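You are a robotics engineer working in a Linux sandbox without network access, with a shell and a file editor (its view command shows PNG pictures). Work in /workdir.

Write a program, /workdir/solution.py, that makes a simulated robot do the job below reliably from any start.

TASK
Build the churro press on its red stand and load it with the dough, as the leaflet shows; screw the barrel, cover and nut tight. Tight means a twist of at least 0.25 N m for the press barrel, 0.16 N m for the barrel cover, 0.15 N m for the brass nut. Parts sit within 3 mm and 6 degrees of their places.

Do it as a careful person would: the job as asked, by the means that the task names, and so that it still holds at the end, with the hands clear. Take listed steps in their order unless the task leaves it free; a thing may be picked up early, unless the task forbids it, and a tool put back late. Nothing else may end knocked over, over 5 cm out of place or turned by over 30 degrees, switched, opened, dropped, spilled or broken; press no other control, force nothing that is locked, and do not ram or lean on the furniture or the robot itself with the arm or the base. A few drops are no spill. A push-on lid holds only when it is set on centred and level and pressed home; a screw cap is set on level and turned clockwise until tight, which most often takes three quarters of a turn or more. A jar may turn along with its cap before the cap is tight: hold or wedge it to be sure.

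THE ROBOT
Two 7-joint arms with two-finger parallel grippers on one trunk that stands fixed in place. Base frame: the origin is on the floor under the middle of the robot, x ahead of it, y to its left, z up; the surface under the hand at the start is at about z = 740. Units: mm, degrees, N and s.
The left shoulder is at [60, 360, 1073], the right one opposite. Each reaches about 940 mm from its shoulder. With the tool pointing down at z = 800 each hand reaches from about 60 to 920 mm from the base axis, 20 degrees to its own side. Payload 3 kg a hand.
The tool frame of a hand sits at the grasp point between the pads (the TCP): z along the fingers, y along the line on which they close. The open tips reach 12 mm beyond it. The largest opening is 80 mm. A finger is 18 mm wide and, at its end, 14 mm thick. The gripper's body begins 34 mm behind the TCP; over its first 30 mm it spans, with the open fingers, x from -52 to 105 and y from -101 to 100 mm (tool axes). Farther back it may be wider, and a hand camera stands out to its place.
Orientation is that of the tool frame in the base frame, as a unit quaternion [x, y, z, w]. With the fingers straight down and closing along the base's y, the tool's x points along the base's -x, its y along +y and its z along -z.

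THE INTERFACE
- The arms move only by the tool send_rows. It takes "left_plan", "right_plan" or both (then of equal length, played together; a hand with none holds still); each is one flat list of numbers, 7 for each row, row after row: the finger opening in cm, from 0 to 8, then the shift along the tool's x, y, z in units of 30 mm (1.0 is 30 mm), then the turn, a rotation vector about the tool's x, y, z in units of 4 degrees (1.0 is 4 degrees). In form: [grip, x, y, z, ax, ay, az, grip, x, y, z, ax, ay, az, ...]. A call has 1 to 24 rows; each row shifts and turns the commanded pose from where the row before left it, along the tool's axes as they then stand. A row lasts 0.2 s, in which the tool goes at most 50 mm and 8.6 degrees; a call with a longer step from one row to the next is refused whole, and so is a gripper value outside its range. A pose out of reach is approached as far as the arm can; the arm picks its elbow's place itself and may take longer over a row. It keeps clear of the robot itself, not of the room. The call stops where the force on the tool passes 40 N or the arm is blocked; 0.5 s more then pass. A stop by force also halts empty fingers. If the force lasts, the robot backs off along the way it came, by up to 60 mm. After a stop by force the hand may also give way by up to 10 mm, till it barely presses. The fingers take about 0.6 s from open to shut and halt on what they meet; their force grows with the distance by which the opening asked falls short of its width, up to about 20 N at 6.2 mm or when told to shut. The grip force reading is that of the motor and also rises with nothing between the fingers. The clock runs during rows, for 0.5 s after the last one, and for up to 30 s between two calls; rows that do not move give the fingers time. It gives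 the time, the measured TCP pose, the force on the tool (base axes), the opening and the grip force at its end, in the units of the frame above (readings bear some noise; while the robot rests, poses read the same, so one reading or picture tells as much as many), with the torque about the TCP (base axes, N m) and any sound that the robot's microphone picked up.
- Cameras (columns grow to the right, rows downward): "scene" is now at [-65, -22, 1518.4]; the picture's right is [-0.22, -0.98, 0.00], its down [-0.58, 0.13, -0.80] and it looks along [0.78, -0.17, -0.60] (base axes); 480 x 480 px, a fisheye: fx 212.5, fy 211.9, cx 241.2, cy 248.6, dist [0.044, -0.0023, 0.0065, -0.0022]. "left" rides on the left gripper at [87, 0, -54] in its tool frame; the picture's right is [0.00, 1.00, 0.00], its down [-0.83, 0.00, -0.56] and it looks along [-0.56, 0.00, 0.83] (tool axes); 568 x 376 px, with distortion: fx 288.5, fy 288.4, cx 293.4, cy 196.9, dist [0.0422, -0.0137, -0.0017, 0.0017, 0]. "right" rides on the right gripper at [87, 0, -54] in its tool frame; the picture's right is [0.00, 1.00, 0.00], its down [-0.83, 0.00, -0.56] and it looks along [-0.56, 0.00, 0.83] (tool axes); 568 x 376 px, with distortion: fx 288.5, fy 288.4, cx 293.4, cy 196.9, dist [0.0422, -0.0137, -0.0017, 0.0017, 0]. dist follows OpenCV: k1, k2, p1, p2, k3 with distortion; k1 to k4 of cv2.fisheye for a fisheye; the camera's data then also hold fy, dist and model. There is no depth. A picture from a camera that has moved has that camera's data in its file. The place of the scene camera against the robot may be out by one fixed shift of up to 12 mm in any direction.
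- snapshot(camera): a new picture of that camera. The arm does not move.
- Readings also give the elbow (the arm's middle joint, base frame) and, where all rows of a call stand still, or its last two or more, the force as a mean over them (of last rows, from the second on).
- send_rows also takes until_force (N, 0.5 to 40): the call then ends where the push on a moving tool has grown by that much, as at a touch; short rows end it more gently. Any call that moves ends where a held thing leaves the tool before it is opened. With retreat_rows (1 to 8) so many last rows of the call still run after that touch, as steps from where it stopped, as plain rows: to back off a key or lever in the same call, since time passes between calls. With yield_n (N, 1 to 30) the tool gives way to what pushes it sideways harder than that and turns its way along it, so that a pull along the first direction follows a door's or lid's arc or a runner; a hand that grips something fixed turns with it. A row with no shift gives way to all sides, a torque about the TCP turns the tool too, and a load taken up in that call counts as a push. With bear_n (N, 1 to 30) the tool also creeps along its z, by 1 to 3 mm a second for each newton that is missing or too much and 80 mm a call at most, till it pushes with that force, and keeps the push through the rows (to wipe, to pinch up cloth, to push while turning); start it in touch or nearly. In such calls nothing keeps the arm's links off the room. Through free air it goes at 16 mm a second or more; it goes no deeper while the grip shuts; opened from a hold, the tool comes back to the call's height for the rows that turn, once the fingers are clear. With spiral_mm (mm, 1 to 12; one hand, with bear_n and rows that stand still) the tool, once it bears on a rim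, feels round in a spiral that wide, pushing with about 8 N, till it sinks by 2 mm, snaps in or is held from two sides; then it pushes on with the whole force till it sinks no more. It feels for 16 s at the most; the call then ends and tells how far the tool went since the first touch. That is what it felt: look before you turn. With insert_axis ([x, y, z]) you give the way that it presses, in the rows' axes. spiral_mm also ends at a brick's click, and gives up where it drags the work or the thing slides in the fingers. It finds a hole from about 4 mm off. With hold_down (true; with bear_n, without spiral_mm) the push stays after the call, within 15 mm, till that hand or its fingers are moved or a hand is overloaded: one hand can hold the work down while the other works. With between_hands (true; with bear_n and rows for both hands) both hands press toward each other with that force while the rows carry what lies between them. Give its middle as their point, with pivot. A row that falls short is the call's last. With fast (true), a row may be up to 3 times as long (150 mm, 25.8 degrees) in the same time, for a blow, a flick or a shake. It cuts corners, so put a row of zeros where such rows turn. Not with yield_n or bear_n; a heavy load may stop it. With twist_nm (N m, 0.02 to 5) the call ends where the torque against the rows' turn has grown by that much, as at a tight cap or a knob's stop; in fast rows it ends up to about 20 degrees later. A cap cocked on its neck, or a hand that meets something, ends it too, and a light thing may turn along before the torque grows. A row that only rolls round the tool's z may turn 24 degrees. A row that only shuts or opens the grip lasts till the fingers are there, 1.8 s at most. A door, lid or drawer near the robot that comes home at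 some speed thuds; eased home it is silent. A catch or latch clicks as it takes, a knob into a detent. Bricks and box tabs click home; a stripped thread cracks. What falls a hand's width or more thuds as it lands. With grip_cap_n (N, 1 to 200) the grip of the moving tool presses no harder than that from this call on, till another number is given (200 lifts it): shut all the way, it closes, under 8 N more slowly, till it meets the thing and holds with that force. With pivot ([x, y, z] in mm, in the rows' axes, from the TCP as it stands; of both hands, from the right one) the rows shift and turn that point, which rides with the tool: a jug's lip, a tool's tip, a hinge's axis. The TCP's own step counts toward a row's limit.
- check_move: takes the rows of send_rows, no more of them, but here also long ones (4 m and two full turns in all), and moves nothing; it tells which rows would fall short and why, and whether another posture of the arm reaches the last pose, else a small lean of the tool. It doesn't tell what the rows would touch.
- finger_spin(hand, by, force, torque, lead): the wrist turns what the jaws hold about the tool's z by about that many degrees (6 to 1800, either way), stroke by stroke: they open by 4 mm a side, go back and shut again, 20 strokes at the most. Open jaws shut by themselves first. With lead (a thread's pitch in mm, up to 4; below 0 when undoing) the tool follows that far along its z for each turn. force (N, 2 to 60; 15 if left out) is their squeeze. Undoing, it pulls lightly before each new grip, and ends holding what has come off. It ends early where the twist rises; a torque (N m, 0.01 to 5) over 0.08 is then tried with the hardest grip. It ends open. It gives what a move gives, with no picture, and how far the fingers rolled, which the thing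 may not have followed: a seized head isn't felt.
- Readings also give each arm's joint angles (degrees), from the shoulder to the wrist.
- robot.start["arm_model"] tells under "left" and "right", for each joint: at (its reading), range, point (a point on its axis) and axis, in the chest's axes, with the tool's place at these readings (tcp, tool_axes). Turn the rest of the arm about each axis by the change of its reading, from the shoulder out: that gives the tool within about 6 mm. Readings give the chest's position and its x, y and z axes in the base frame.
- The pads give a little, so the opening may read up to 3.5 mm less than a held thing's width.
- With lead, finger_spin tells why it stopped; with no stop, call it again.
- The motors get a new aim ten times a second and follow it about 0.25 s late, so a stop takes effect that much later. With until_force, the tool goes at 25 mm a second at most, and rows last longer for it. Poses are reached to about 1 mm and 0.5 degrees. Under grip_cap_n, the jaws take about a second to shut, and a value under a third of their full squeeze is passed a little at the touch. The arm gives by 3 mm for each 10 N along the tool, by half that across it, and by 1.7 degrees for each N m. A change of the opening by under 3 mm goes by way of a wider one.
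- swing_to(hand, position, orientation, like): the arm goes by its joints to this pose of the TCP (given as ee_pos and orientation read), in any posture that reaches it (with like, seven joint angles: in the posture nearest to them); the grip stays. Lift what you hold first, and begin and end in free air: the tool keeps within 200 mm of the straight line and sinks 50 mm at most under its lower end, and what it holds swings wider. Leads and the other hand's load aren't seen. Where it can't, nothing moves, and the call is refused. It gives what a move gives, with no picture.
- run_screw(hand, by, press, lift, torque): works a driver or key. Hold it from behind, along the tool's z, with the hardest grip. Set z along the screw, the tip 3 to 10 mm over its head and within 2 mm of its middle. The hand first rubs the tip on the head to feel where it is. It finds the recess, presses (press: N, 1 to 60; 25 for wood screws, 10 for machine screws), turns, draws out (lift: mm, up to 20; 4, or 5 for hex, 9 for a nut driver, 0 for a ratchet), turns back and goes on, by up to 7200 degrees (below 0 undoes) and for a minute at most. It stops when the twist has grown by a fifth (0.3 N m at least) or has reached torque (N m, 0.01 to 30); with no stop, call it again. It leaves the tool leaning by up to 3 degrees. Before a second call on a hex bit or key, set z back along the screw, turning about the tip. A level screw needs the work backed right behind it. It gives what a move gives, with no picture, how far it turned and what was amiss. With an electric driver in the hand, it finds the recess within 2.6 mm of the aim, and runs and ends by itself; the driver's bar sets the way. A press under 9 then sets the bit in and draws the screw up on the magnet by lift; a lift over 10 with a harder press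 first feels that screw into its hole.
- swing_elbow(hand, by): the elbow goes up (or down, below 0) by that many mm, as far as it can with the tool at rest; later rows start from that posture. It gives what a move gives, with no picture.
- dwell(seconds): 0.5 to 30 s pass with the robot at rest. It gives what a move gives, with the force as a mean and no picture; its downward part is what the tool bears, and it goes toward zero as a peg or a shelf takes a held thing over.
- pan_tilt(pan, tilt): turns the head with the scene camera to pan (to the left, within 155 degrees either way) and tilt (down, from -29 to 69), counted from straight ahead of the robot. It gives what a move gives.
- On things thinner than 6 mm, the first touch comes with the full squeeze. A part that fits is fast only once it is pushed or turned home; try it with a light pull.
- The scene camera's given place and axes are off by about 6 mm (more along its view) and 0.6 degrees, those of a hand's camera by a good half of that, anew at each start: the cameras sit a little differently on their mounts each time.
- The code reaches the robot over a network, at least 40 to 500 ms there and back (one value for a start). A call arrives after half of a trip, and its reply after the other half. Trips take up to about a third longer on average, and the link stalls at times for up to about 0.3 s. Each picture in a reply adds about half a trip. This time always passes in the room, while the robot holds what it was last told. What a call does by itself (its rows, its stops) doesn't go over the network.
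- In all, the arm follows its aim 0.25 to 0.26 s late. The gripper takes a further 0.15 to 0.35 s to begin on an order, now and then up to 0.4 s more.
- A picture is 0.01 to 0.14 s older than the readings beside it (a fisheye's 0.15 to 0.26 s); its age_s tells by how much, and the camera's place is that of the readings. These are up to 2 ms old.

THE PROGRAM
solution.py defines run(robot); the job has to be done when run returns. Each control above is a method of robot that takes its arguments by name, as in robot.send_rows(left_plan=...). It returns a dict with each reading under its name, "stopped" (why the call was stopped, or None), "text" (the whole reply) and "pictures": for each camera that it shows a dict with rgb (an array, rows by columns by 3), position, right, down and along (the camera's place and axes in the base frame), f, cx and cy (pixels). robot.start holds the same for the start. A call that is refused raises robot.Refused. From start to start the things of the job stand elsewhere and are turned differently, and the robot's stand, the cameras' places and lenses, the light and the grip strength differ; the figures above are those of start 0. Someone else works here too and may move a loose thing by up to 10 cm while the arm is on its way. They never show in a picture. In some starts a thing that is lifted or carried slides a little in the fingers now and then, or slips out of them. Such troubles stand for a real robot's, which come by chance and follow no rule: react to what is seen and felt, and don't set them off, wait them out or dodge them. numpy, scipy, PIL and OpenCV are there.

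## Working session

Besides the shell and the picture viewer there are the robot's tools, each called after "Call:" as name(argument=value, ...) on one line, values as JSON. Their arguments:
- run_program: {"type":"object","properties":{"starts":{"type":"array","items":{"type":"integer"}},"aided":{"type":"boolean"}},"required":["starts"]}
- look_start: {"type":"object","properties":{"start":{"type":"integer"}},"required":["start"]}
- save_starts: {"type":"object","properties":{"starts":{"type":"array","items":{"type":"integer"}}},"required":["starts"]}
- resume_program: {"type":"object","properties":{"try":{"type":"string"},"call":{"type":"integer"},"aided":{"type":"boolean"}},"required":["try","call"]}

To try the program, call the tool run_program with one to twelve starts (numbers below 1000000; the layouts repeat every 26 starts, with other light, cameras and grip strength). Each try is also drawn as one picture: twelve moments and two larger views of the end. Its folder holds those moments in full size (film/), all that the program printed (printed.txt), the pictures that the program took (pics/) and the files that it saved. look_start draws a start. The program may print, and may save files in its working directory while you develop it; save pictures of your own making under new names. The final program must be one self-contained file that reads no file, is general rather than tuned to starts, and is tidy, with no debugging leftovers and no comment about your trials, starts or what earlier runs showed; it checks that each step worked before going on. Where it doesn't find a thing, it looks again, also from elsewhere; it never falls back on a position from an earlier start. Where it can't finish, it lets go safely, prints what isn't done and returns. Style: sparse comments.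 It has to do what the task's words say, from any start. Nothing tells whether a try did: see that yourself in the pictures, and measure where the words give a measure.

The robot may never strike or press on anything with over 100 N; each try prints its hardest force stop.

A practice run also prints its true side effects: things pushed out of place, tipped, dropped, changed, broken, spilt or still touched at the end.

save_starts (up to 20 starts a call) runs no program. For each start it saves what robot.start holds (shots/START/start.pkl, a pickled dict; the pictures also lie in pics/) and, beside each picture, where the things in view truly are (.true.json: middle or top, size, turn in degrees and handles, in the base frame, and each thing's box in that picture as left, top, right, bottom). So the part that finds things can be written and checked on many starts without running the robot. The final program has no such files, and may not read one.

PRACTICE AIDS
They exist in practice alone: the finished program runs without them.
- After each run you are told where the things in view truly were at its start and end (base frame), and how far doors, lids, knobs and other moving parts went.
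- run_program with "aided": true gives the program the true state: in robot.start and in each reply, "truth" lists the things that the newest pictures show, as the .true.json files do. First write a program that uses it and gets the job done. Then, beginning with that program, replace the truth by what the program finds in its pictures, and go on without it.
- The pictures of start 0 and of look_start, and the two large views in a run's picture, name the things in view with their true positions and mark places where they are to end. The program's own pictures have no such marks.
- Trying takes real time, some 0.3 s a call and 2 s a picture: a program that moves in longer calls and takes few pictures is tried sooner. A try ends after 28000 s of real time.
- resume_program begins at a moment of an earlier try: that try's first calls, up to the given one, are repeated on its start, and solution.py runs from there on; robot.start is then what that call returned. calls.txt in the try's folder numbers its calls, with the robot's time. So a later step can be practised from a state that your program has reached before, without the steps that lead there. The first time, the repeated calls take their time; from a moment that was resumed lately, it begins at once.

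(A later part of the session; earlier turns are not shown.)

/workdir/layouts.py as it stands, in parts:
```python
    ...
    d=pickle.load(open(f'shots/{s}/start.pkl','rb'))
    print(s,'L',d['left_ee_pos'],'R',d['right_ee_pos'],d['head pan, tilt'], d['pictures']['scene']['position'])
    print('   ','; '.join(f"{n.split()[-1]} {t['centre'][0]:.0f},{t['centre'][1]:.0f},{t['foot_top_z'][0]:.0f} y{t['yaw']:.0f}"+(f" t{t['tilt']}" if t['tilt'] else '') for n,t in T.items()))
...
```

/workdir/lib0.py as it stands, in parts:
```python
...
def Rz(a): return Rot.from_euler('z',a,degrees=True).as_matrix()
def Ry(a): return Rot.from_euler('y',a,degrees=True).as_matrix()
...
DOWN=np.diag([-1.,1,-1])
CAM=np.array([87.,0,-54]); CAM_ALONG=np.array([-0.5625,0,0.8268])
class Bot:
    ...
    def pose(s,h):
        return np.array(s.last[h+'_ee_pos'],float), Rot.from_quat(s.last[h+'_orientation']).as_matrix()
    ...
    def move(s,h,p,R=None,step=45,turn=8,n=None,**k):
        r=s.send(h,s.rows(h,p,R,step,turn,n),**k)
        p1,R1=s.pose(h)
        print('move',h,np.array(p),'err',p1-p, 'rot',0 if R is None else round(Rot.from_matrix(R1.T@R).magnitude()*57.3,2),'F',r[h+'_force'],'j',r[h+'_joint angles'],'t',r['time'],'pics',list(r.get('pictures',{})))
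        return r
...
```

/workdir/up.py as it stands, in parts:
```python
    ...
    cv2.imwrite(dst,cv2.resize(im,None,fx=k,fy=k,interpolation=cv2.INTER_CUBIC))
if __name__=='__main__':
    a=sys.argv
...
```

View /workdir/runs/004_start0/film.png

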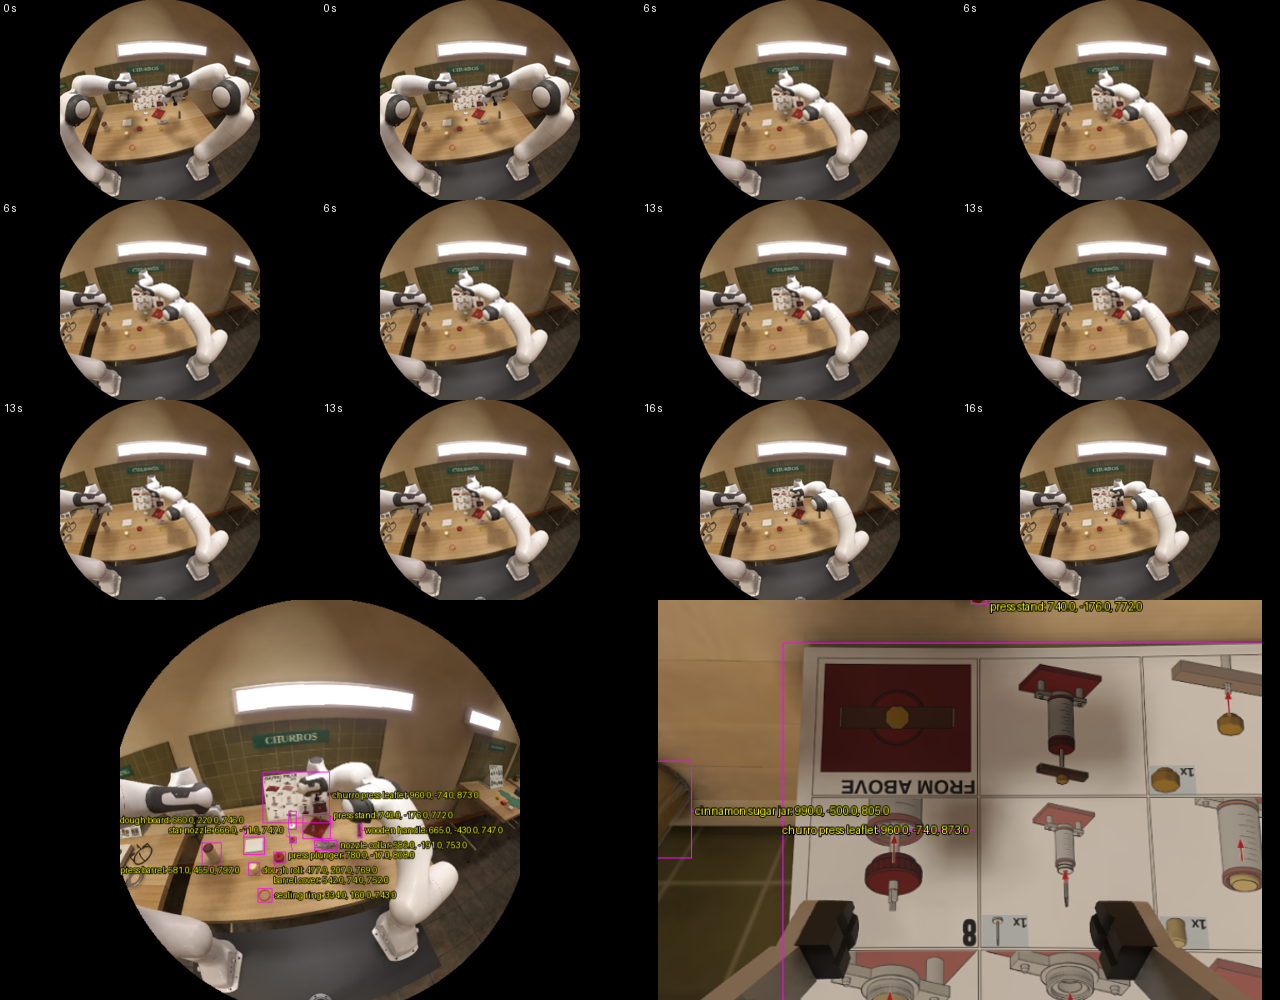

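View /workdir/v/a_003_right.png

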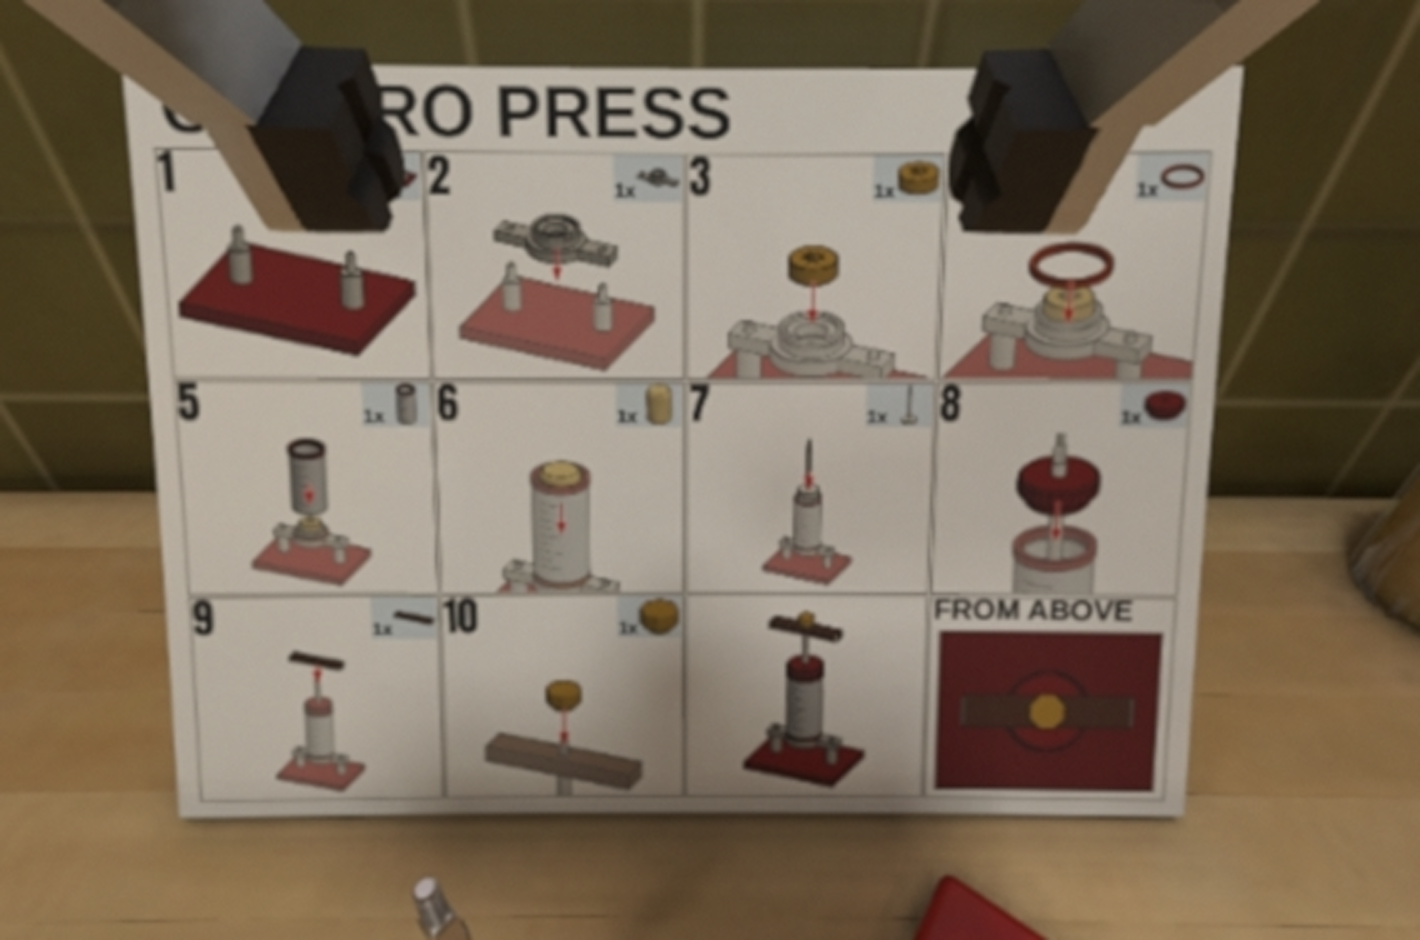

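View /workdir/v/a_006_right.png

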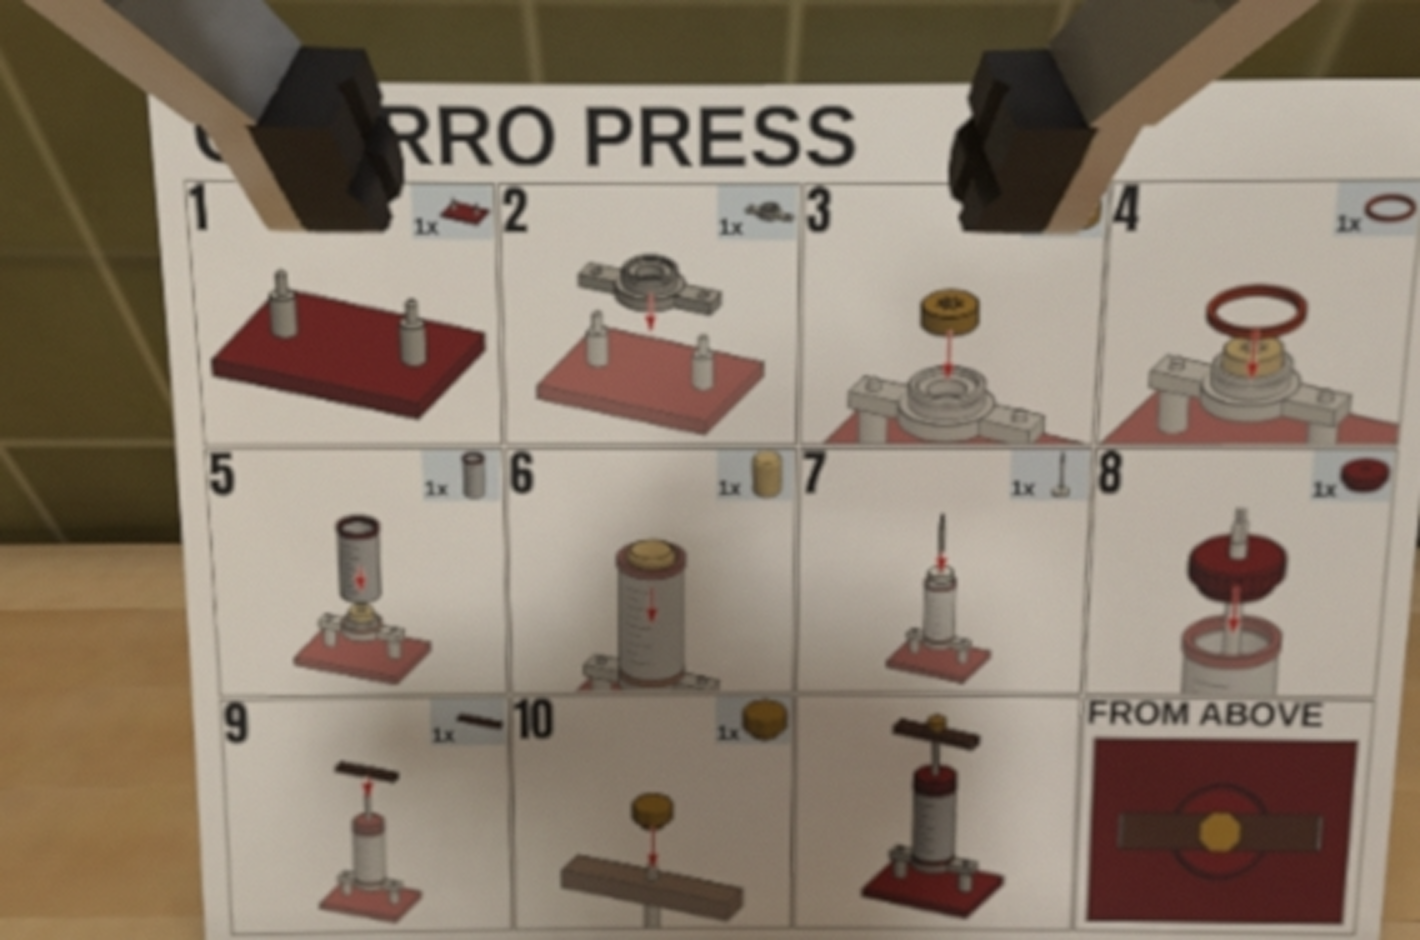

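View /workdir/v/a_012_right.png

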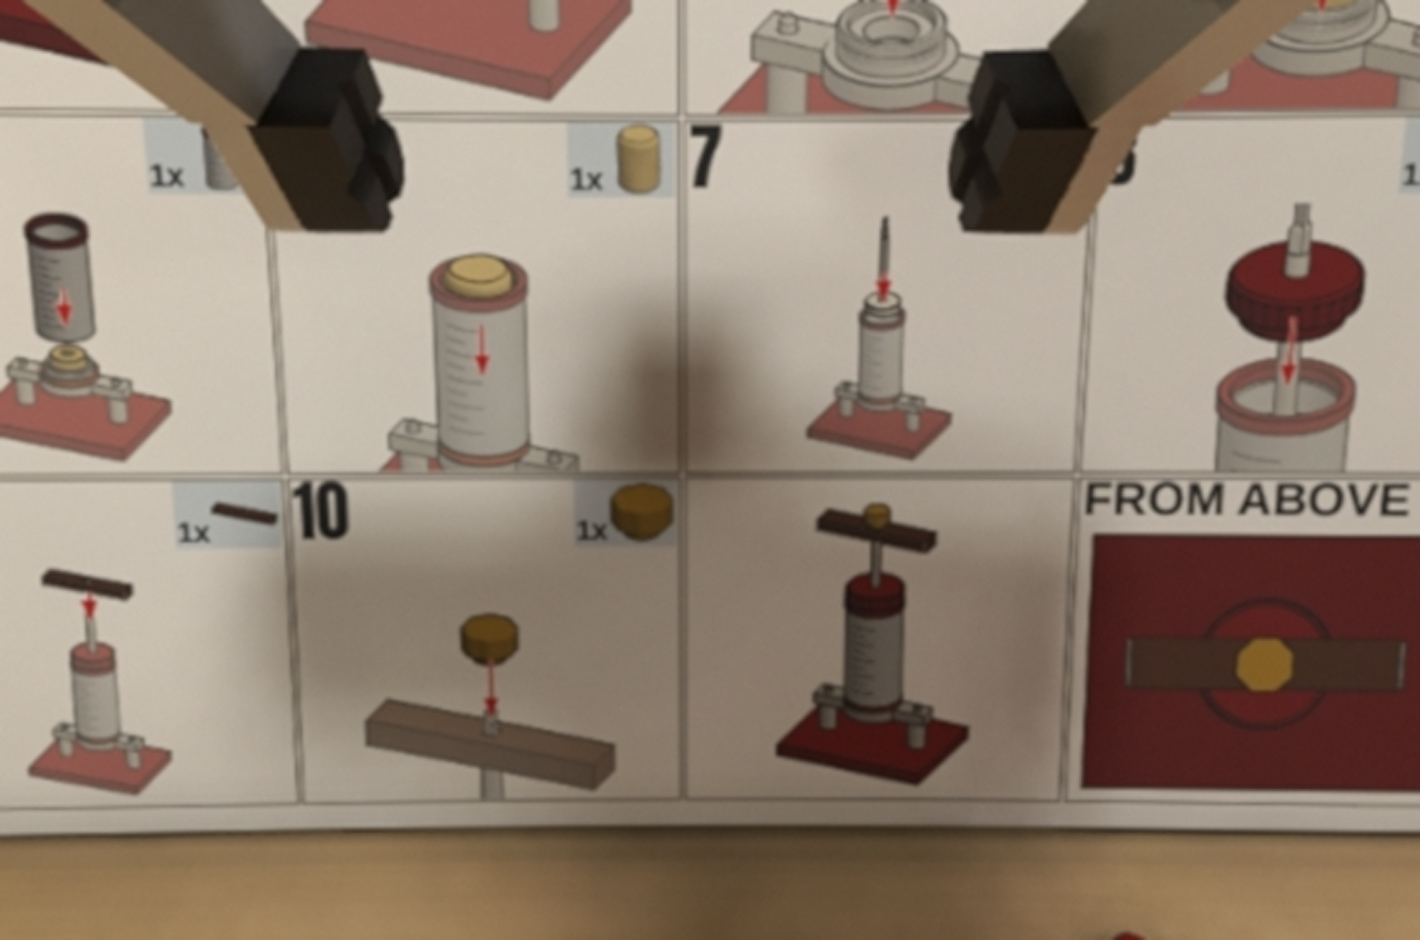

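```bash
cd /workdir; cat > ex2.py <<'E'
def run(robot):
    b=Bot(robot)
    T={t['name']:t for t in robot.start['truth']}
    print(T.keys())
    b.move('left',[500,400,1050],DOWN)
    def views(h,n,vs):
        t=T[n]
        for (yaw,tilt,dz,dist) in vs:
            c=np.array(t['centre'])+[0,0,dz]
            R=Rz(yaw)@Ry(tilt)@DOWN
            cam=c-R@CAM_ALONG*dist; p=cam-R@CAM
            p0,_=b.pose(h)
            b.move(h,[p[0],p[1],max(p[2],960)],R)
            b.move(h,p,R)
            print(n,yaw,tilt)
            robot.snapshot(camera=h)
            b.move(h,[p[0],p[1],max(p[2],960)],R)
    views('right','press stand',[(0,0,10,200),(-37,-25,15,170)])
    views('right','nozzle collar',[(0,0,0,140),(0,34,0,130),(0,-20,0,150)])
    views('right','brass nut',[(0,0,0,120),(0,-20,0,130)])
    views('right','wooden handle',[(0,0,0,130),(0,34,0,130)])
    views('right','star nozzle',[(20,0,0,120),(20,34,0,120)])
    views('right','press plunger',[(20,-20,50,130),(20,-20,0,230)])
    b.move('right',[500,-400,1050],DOWN)
    views('left','barrel cover',[(0,0,0,130),(0,34,0,130),(0,-20,0,150)])
    views('left','sealing ring',[(0,0,0,130),(0,-20,0,150)])
    views('left','dough roll',[(0,0,0,160)])
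    views('left','press barrel',[(0,0,40,160),(0,34,57,130),(0,-25,0,220)])
E
cat lib0.py ex2.py > solution.py
```

```text
(no output)
```

Call:
run_program(starts=[0], aided=true)

```text
start 0: the program ran to its end; ended at 119 s after 90 calls; force stops 0; side effects: none; picture: runs/005_start0/film.png
truly, at the start (base frame, mm): press stand middle [740.0, -176.0, 772.0], turned 143.0 degrees; nozzle collar middle [586.0, -191.0, 753.0], turned 84.0 degrees; star nozzle middle [666.0, -11.0, 747.0], turned -59.0 degrees; sealing ring middle [334.0, 160.0, 743.0], turned 57.0 degrees; dough roll middle [477.0, 207.0, 769.0], turned 79.0 degrees; press plunger middle [780.0, -17.0, 808.0], turned 139.0 degrees; wooden handle middle [665.0, -430.0, 747.0], turned -21.0 degrees; press barrel middle [581.0, 455.0, 797.0], turned -177.0 degrees; barrel cover middle [542.0, 74.0, 752.0], turned -20.0 degrees; brass nut middle [498.0, -150.0, 750.0], turned -156.0 degrees; dough board middle [660.0, 220.0, 746.0], turned -90.0 degrees; churro press leaflet middle [960.0, -74.0, 873.0], turned -90.0 degrees
truly, at the end (base frame, mm): press stand middle [740.0, -176.0, 772.0], turned 143.0 degrees; nozzle collar middle [586.0, -191.0, 753.0], turned 84.0 degrees; star nozzle middle [666.0, -11.0, 747.0], turned -59.0 degrees; sealing ring middle [334.0, 160.0, 743.0], turned 57.0 degrees; dough roll middle [477.0, 207.0, 769.0], turned 79.0 degrees; press plunger middle [780.0, -17.0, 808.0], turned 139.0 degrees; wooden handle middle [665.0, -430.0, 747.0], turned -21.0 degrees; press barrel middle [581.0, 455.0, 797.0], turned -177.0 degrees; barrel cover middle [542.0, 74.0, 752.0], turned -20.0 degrees; brass nut middle [498.0, -150.0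, 750.0], turned -156.0 degrees; dough board middle [660.0, 220.0, 746.0], turned -90.0 degrees
4.9, 8.3, 38.4] t 92.8 pics []
sealing ring 0 0
move left [347.88 160.   960.  ] err [-0.07 -0.4  -0.7 ] rot 0.26 F [-0.2, -0.3, -0.6] j [30.6, -24.9, 4.8, 162.5, 2.8, 42.2, 33.0] t 94.7 pics []
move left [312.52 160.   960.  ] err [-0.32 -0.4   0.4 ] rot 0.26 F [0.2, -0.5, -0.5] j [62.8, -40.0, -27.2, 173.4, -52.1, 38.9, 79.6] t 96.2 pics []
move left [312.52 160.   809.7 ] err [-0.42 -0.1  33.  ] rot 0.25 F [-0.7, -0.7, 0.2] j [58.5, -4.5, -29.8, 166.6, -92.4, 11.4, 119.1] t 97.7 pics []
sealing ring 0 -20
move left [312.52 160.   960.  ] err [-0.92  0.5  -1.5 ] rot 0.55 F [0.1, -0.1, 0.5] j [66.4, -41.3, -31.6, 173.3, -55.2, 40.7, 80.8] t 99.4 pics []
move left [474. 207. 960.] err [2.  1.4 2.6] rot 0.26 F [0.1, 0.3, -0.2] j [86.3, -20.7, -67.2, 145.0, -26.4, 46.5, 39.5] t 100.9 pics []
move left [474.   207.   847.29] err [-0.1   0.   -0.59] rot 0.34 F [0.0, 0.5, 0.4] j [137.0, -17.1, -122.0, 147.2, -33.0, 27.2, 44.0] t 102.7 pics []
dough roll 0 0
move left [474. 207. 960.] err [ 0.2 -1.4  0.2] rot 0.53 F [0.0, 0.0, 0.3] j [84.0, -18.4, -64.4, 145.5, -24.4, 45.3, 38.6] t 104.9 pics []
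move left [578. 455. 960.] err [ 1.1  1.5 -1.4] rot 0.54 F [-0.4, -0.1, 0.6] j [94.4, -23.0, -103.1, 128.3, -29.1, 50.4, 9.6] t 107.0 pics []
move left [578.   455.   915.29] err [-0.7  -1.2   0.81] rot 0.5 F [-0.9, -0.1, 0.7] j [101.8, -26.1, -111.6, 129.8, -35.3, 45.8, 14.1] t 108.0 pics []
press barrel 0 0
move left [578. 455. 960.] err [ 0.5  0.4 -1.3] rot 0.41 F [-0.4, 0.4, -0.2] j [93.8, -22.4, -102.5, 128.9, -28.9, 49.8, 10.3] t 109.2 pics []
move left [622.41 455.   960.  ] err [-0.71 -0.8   1.1 ] rot 0.31 F [-0.3, 0.1, 0.5] j [131.7, -45.7, -125.0, 86.1, -31.4, 101.8, 12.2] t 111.0 pics []
move left [622.41 455.   890.58] err [-0.31  0.6  -1.08] rot 0.32 F [-0.2, -0.6, 0.5] j [133.6, -50.8, -128.8, 88.0, -34.6, 95.7, 13.4] t 112.1 pics []
press barrel 0 34
move left [622.41 455.   960.  ] err [ 0.59  0.1  -0.5 ] rot 0.17 F [-0.2, 0.5, 0.2] j [131.6, -46.1, -124.8, 85.9, -32.0, 102.0, 12.4] t 113.5 pics []
move left [493.64 455.   960.  ] err [0.66 0.2  0.8 ] rot 0.47 F [0.5, -0.5, -0.1] j [39.8, -21.9, -63.3, 158.3, -48.4, 12.4, 19.9] t 116.0 pics []
move left [493.64 455.   897.38] err [ 0.06 -0.4  -1.18] rot 0.37 F [0.2, 0.2, 0.7] j [79.4, -7.4, -101.6, 160.7, -29.5, -5.9, 6.3] t 117.6 pics []
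press barrel 0 -25
move left [493.64 455.   960.  ] err [ 0.66 -0.5   1.  ] rot 0.17 F [0.7, 0.6, -1.0] j [38.7, -21.3, -61.8, 158.6, -45.6, 11.8, 18.0] t 119.3 pics []
```

```bash
cd /workdir; ls runs/005_start0/pics/*.png | wc -l; cat > mont.py <<'E'
import sys,cv2,numpy as np,os
def mont(files,dst,cols=3,k=1.0,crop=None,flip=True):
    ims=[]
    for f in files:
        im=cv2.imread(f) if isinstance(f,str) else f.copy()
        if flip: im=np.ascontiguousarray(im[::-1,::-1])
        if crop: im=im[crop[1]:crop[3],crop[0]:crop[2]]
        im=cv2.resize(im,None,fx=k,fy=k,interpolation=cv2.INTER_CUBIC if k>=1 else cv2.INTER_AREA)
        if isinstance(f,str): cv2.putText(im,os.path.basename(f)[:-4],(3,14),0,0.5,(0,255,255),1)
        ims.append(im)
    h=max(i.shape[0] for i in ims); w=max(i.shape[1] for i in ims)
    rows=(len(ims)+cols-1)//cols
    M=np.zeros((rows*h,cols*w,3),np.uint8)
    for i,im in enumerate(ims): M[i//cols*h:i//cols*h+im.shape[0],i%cols*w:i%cols*w+im.shape[1]]=im
    cv2.imwrite(dst,M)
if __name__=='__main__':
    mont(sys.argv[4:],sys.argv[1],int(sys.argv[2]),float(sys.argv[3]))
E
python3 -c "
from mont import *
import glob
f=sorted(glob.glob('runs/005_start0/pics/*.png'))[3:]
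print(f)
mont(f[:2]+f[2:6],'v/m1.png',3,1.6,(110,30,440,330))
mont(f[6:13],'v/m2.png',4,1.4,(130,30,420,330))
mont(f[13:],'v/m3.png',3,1.4,(110,30,440,330))
"
```

```text
25
['runs/005_start0/pics/005_right.png', 'runs/005_start0/pics/009_right.png', 'runs/005_start0/pics/014_right.png', 'runs/005_start0/pics/019_right.png', 'runs/005_start0/pics/024_right.png', 'runs/005_start0/pics/029_right.png', 'runs/005_start0/pics/034_right.png', 'runs/005_start0/pics/039_right.png', 'runs/005_start0/pics/044_right.png', 'runs/005_start0/pics/049_right.png', 'runs/005_start0/pics/054_right.png', 'runs/005_start0/pics/059_right.png', 'runs/005_start0/pics/063_right.png', 'runs/005_start0/pics/069_left.png', 'runs/005_start0/pics/074_left.png', 'runs/005_start0/pics/079_left.png', 'runs/005_start0/pics/084_left.png', 'runs/005_start0/pics/089_left.png', 'runs/005_start0/pics/094_left.png', 'runs/005_start0/pics/099_left.png', 'runs/005_start0/pics/103_left.png', 'runs/005_start0/pics/108_left.png']
```

View /workdir/v/m1.png

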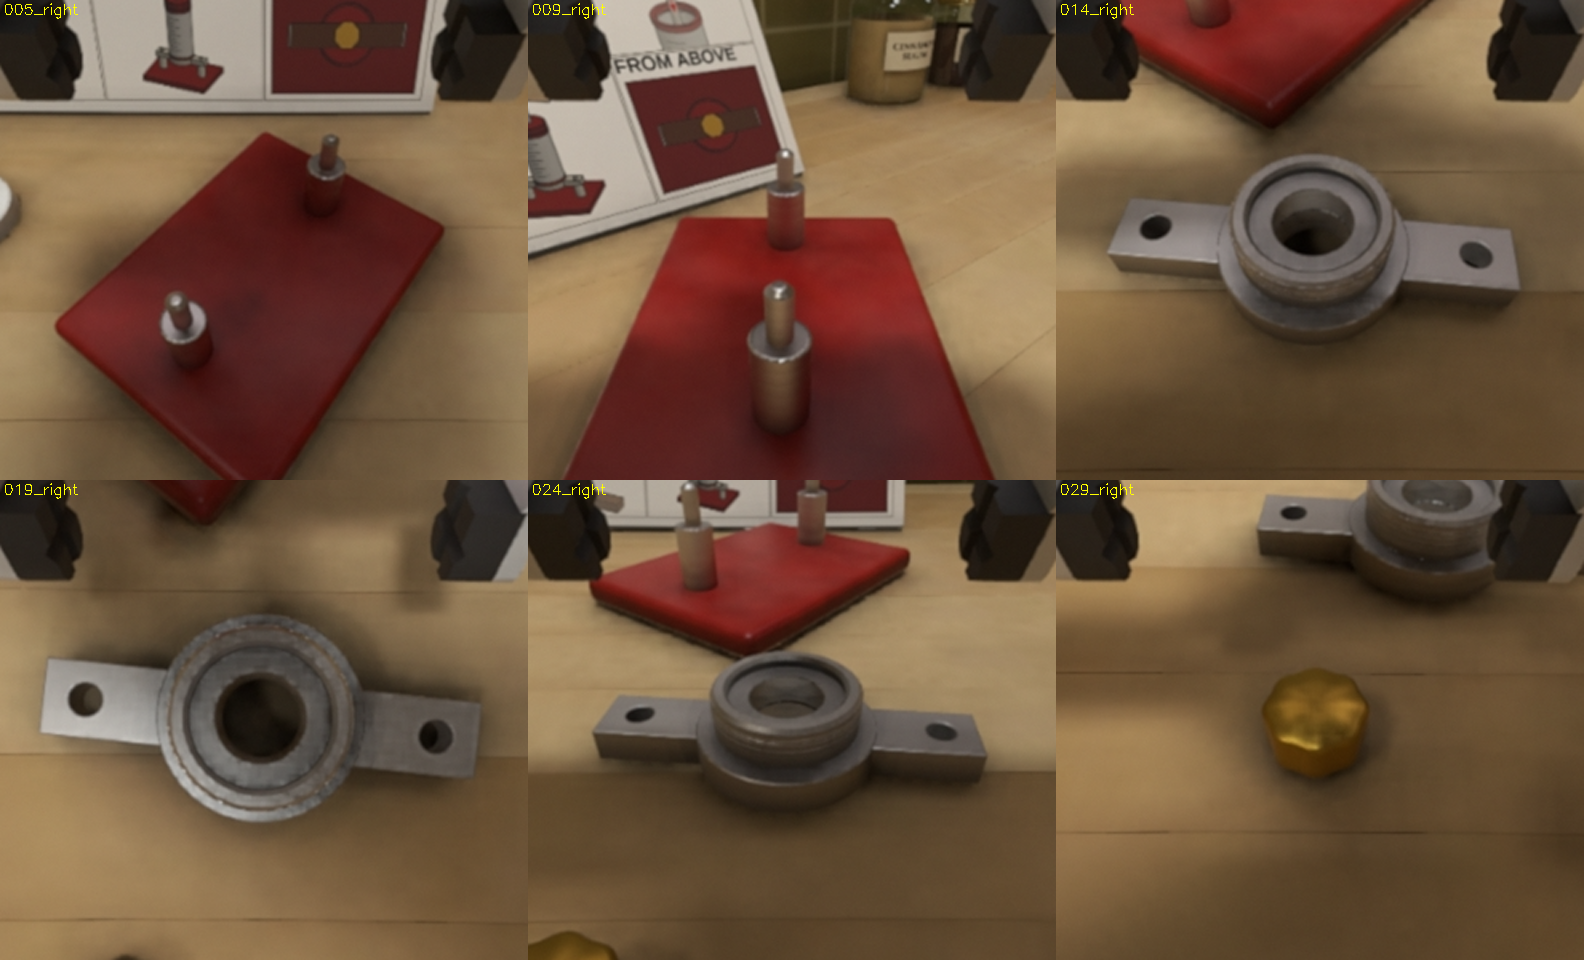

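View /workdir/v/m2.png

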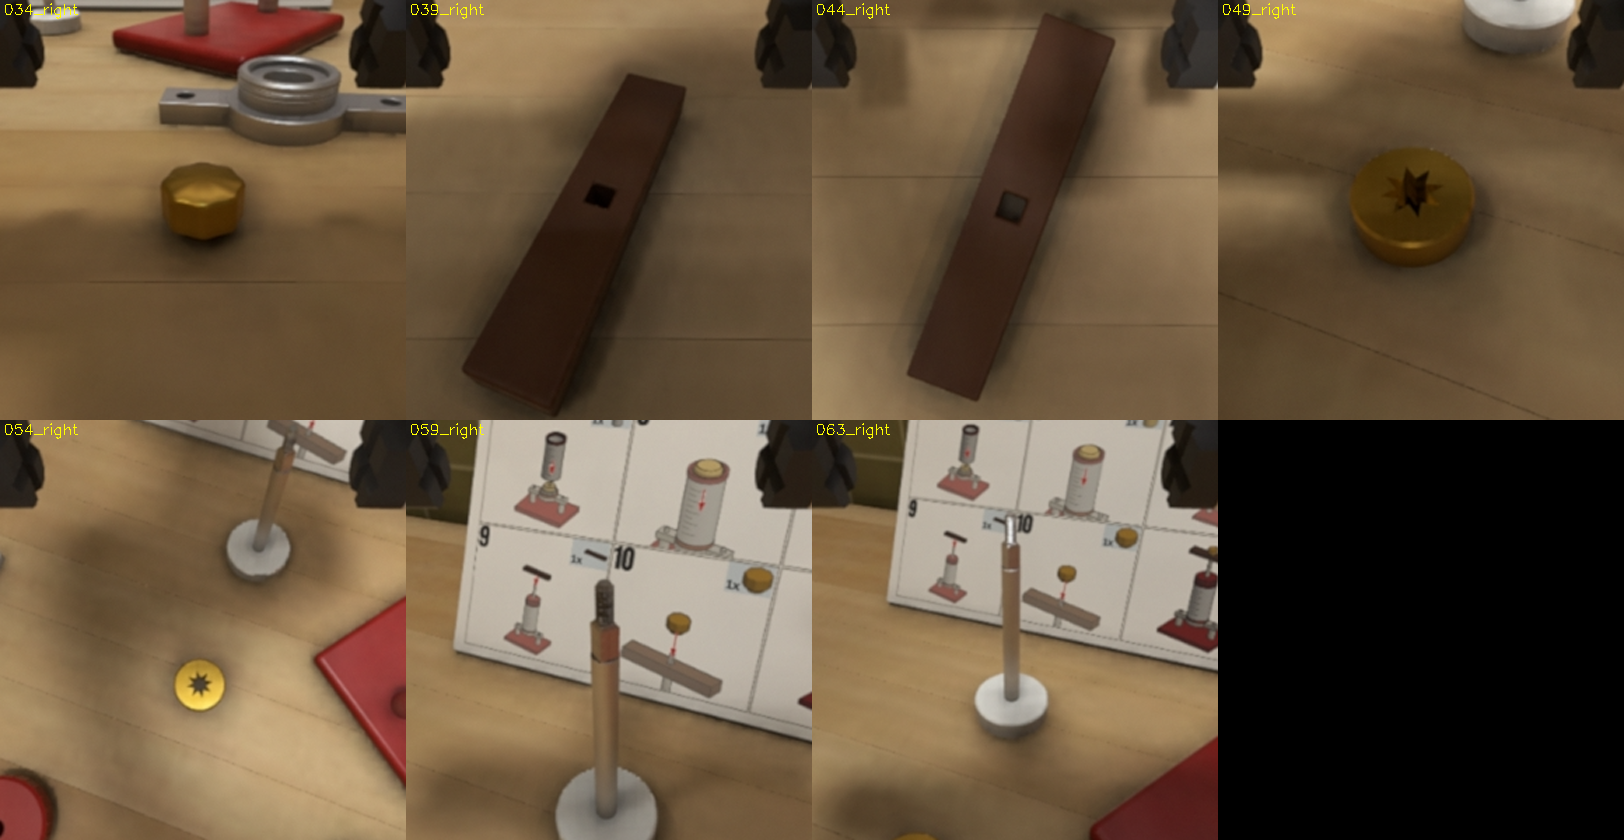

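View /workdir/v/m3.png

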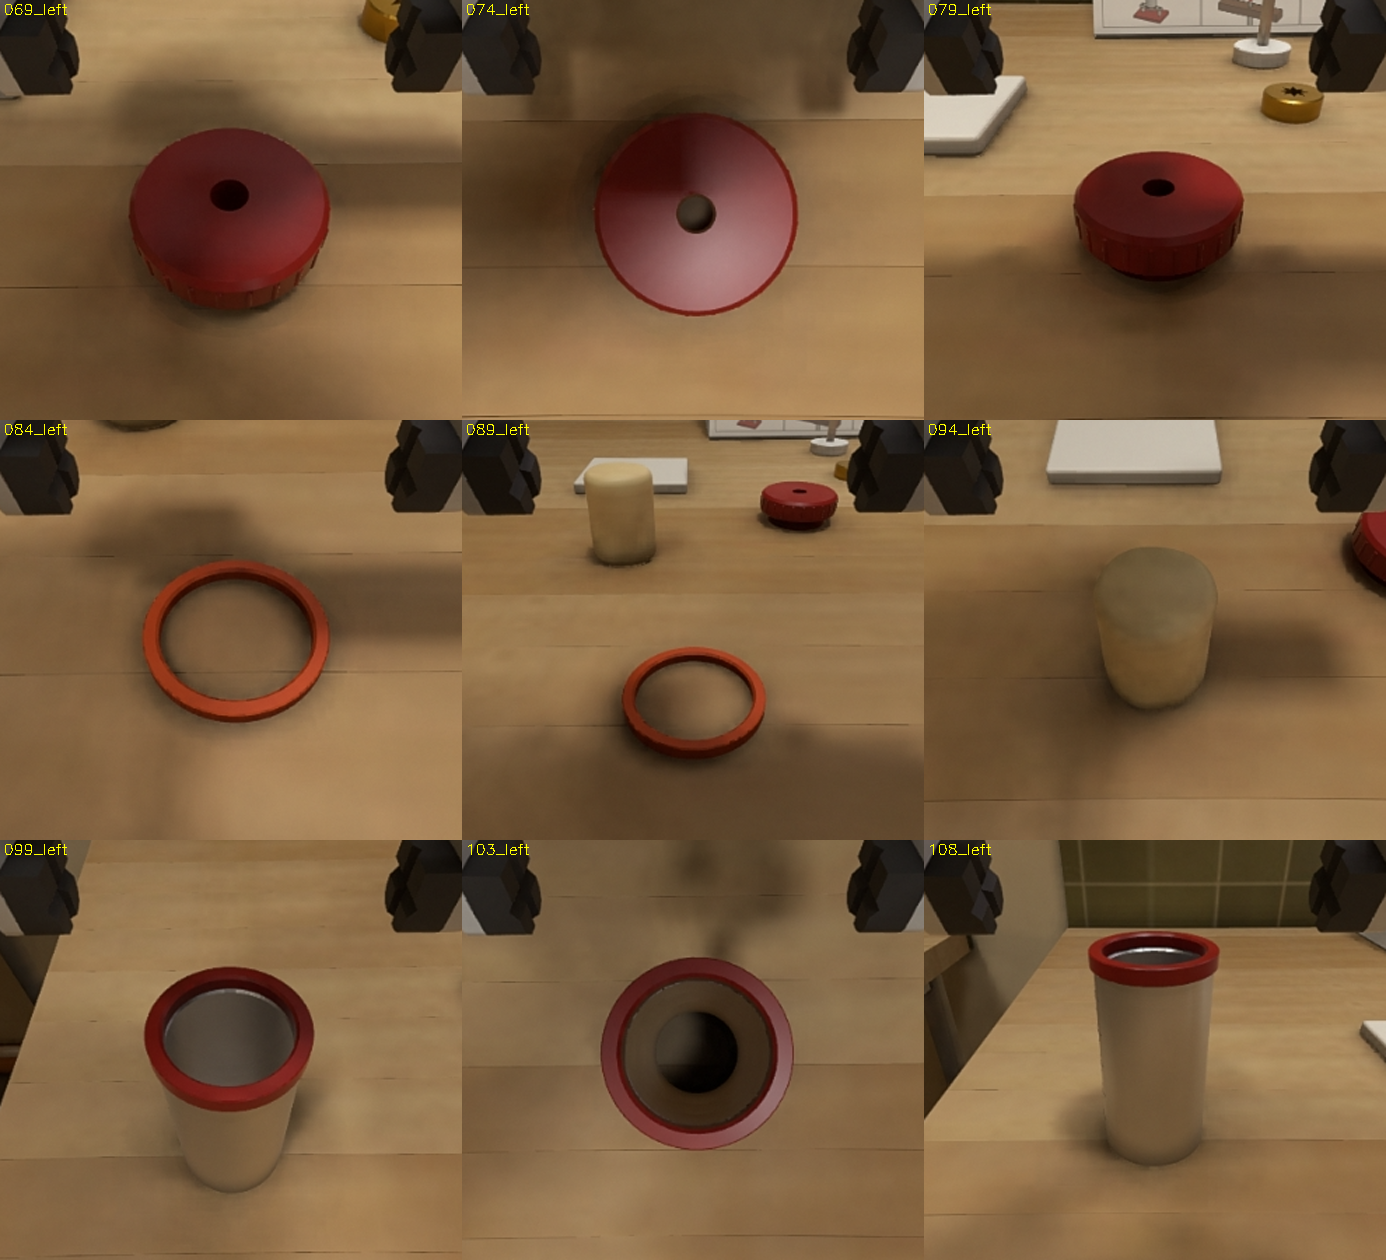

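```bash
cd /workdir; cat > camu.py <<'E'
import numpy as np, cv2, json
np.set_printoptions(precision=2, suppress=True, linewidth=200)
def load(png):
    d=json.load(open(png[:-4]+'.json'))
    for k in('position','right','down','along','dist'): d[k]=np.array(d[k],float)
    d['rgb']=cv2.imread(png)[:,:,::-1].copy()
    return d
def proj(c,P):
    P=np.asarray(P,float); q=(P-c['position'])@np.array([c['right'],c['down'],c['along']]).T
    x=q[...,0]/q[...,2]; y=q[...,1]/q[...,2]; r2=x*x+y*y
    k=c['dist']
    if c['model']=='fisheye':
        r=np.sqrt(r2)+1e-12; th=np.arctan2(np.hypot(q[...,0],q[...,1]),q[...,2]); td=th*(1+k[0]*th**2+k[1]*th**4+k[2]*th**6+k[3]*th**8)
        n=np.hypot(q[...,0],q[...,1])+1e-9
        xd=td*q[...,0]/n; yd=td*q[...,1]/n
    else:
        s=1+k[0]*r2+k[1]*r2**2+k[4]*r2**3
        xd=x*s+2*k[2]*x*y+k[3]*(r2+2*x*x); yd=y*s+k[2]*(r2+2*y*y)+2*k[3]*x*y
    return np.stack([c['f']*xd+c['cx'],c['fy']*yd+c['cy']],-1)
def ortho(c,ctr,z,half=70,res=0.2):
    g=np.arange(-half,half,res)
    X=ctr[0]-g[:,None]+0*g[None]; Y=ctr[1]-g[None]+0*g[:,None]
    uv=proj(c,np.stack([X,Y,X*0+z],-1)).astype(np.float32)
    return cv2.remap(c['rgb'],uv[...,0],uv[...,1],cv2.INTER_CUBIC)
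def vert(c,ctr,z0,z1,half=40,res=0.2):
    d=np.array(ctr[:2])-c['position'][:2]; d/=np.linalg.norm(d); s=np.array([d[1],-d[0]])
    g=np.arange(-half,half,res); z=np.arange(z1,z0,-res)
    P=np.stack([ctr[0]+g[None]*s[0]+0*z[:,None],ctr[1]+g[None]*s[1]+0*z[:,None],z[:,None]+0*g[None]],-1)
    uv=proj(c,P).astype(np.float32)
    return cv2.remap(c['rgb'],uv[...,0],uv[...,1],cv2.INTER_CUBIC)
def ruler(im,res,z1=None):
    im=np.ascontiguousarray(im[:,:,::-1]); h,w=im.shape[:2]
    for i in range(-200,200,5):
        x=int(w/2+i/res); 
        if 0<=x<w:
            cv2.line(im,(x,0),(x,12 if i%10==0 else 6),(0,255,0),1)
            if i%10==0: cv2.putText(im,str(i),(x-8,24),0,0.35,(0,255,0),1)
    for i in range(-200,1200,5):
        y=int(h/2+i/res) if z1 is None else int((z1-i)/res)
        if 0<=y<h:
            cv2.line(im,(0,y),(12 if i%10==0 else 6,y),(0,255,0),1)
            if i%10==0: cv2.putText(im,str(i),(14,y+4),0,0.35,(0,255,0),1)
    return im
E
python3 -c "
from camu import *; from mont import mont
P='runs/005_start0/pics/%s.png'
L=lambda n:load(P%n)
r=0.2
a=[ruler(ortho(L('019_right'),(586,-191),766,50,r),r),ruler(ortho(L('019_right'),(586,-191),751,70,0.28),0.28),ruler(ortho(L('044_right'),(665,-430),754,70,0.28),0.28),
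ruler(ortho(L('074_left'),(542,74),763,50,r),r),ruler(ortho(L('084_left'),(334,160),746,50,r),r),ruler(ortho(L('103_left'),(581,455),854,50,r),r)]
mont(a,'v/m1.png',3,1,flip=False)
a=[ruler(vert(L('059_right'),(780,-17),730,890,35),r,890),ruler(vert(L('024_right'),(740-50*np.cos(np.radians(37)),-176+50*np.sin(np.radians(37))),730,890,35),r,890),
ruler(vert(L('024_right'),(586,-191),730,890,35),r,890),ruler(vert(L('079_left'),(542,74),730,890,35),r,890),ruler(vert(L('108_left'),(581,455),730,890,35),r,890)]
mont(a,'v/m2.png',5,1,flip=False)
"
```

```text
(no output)
```

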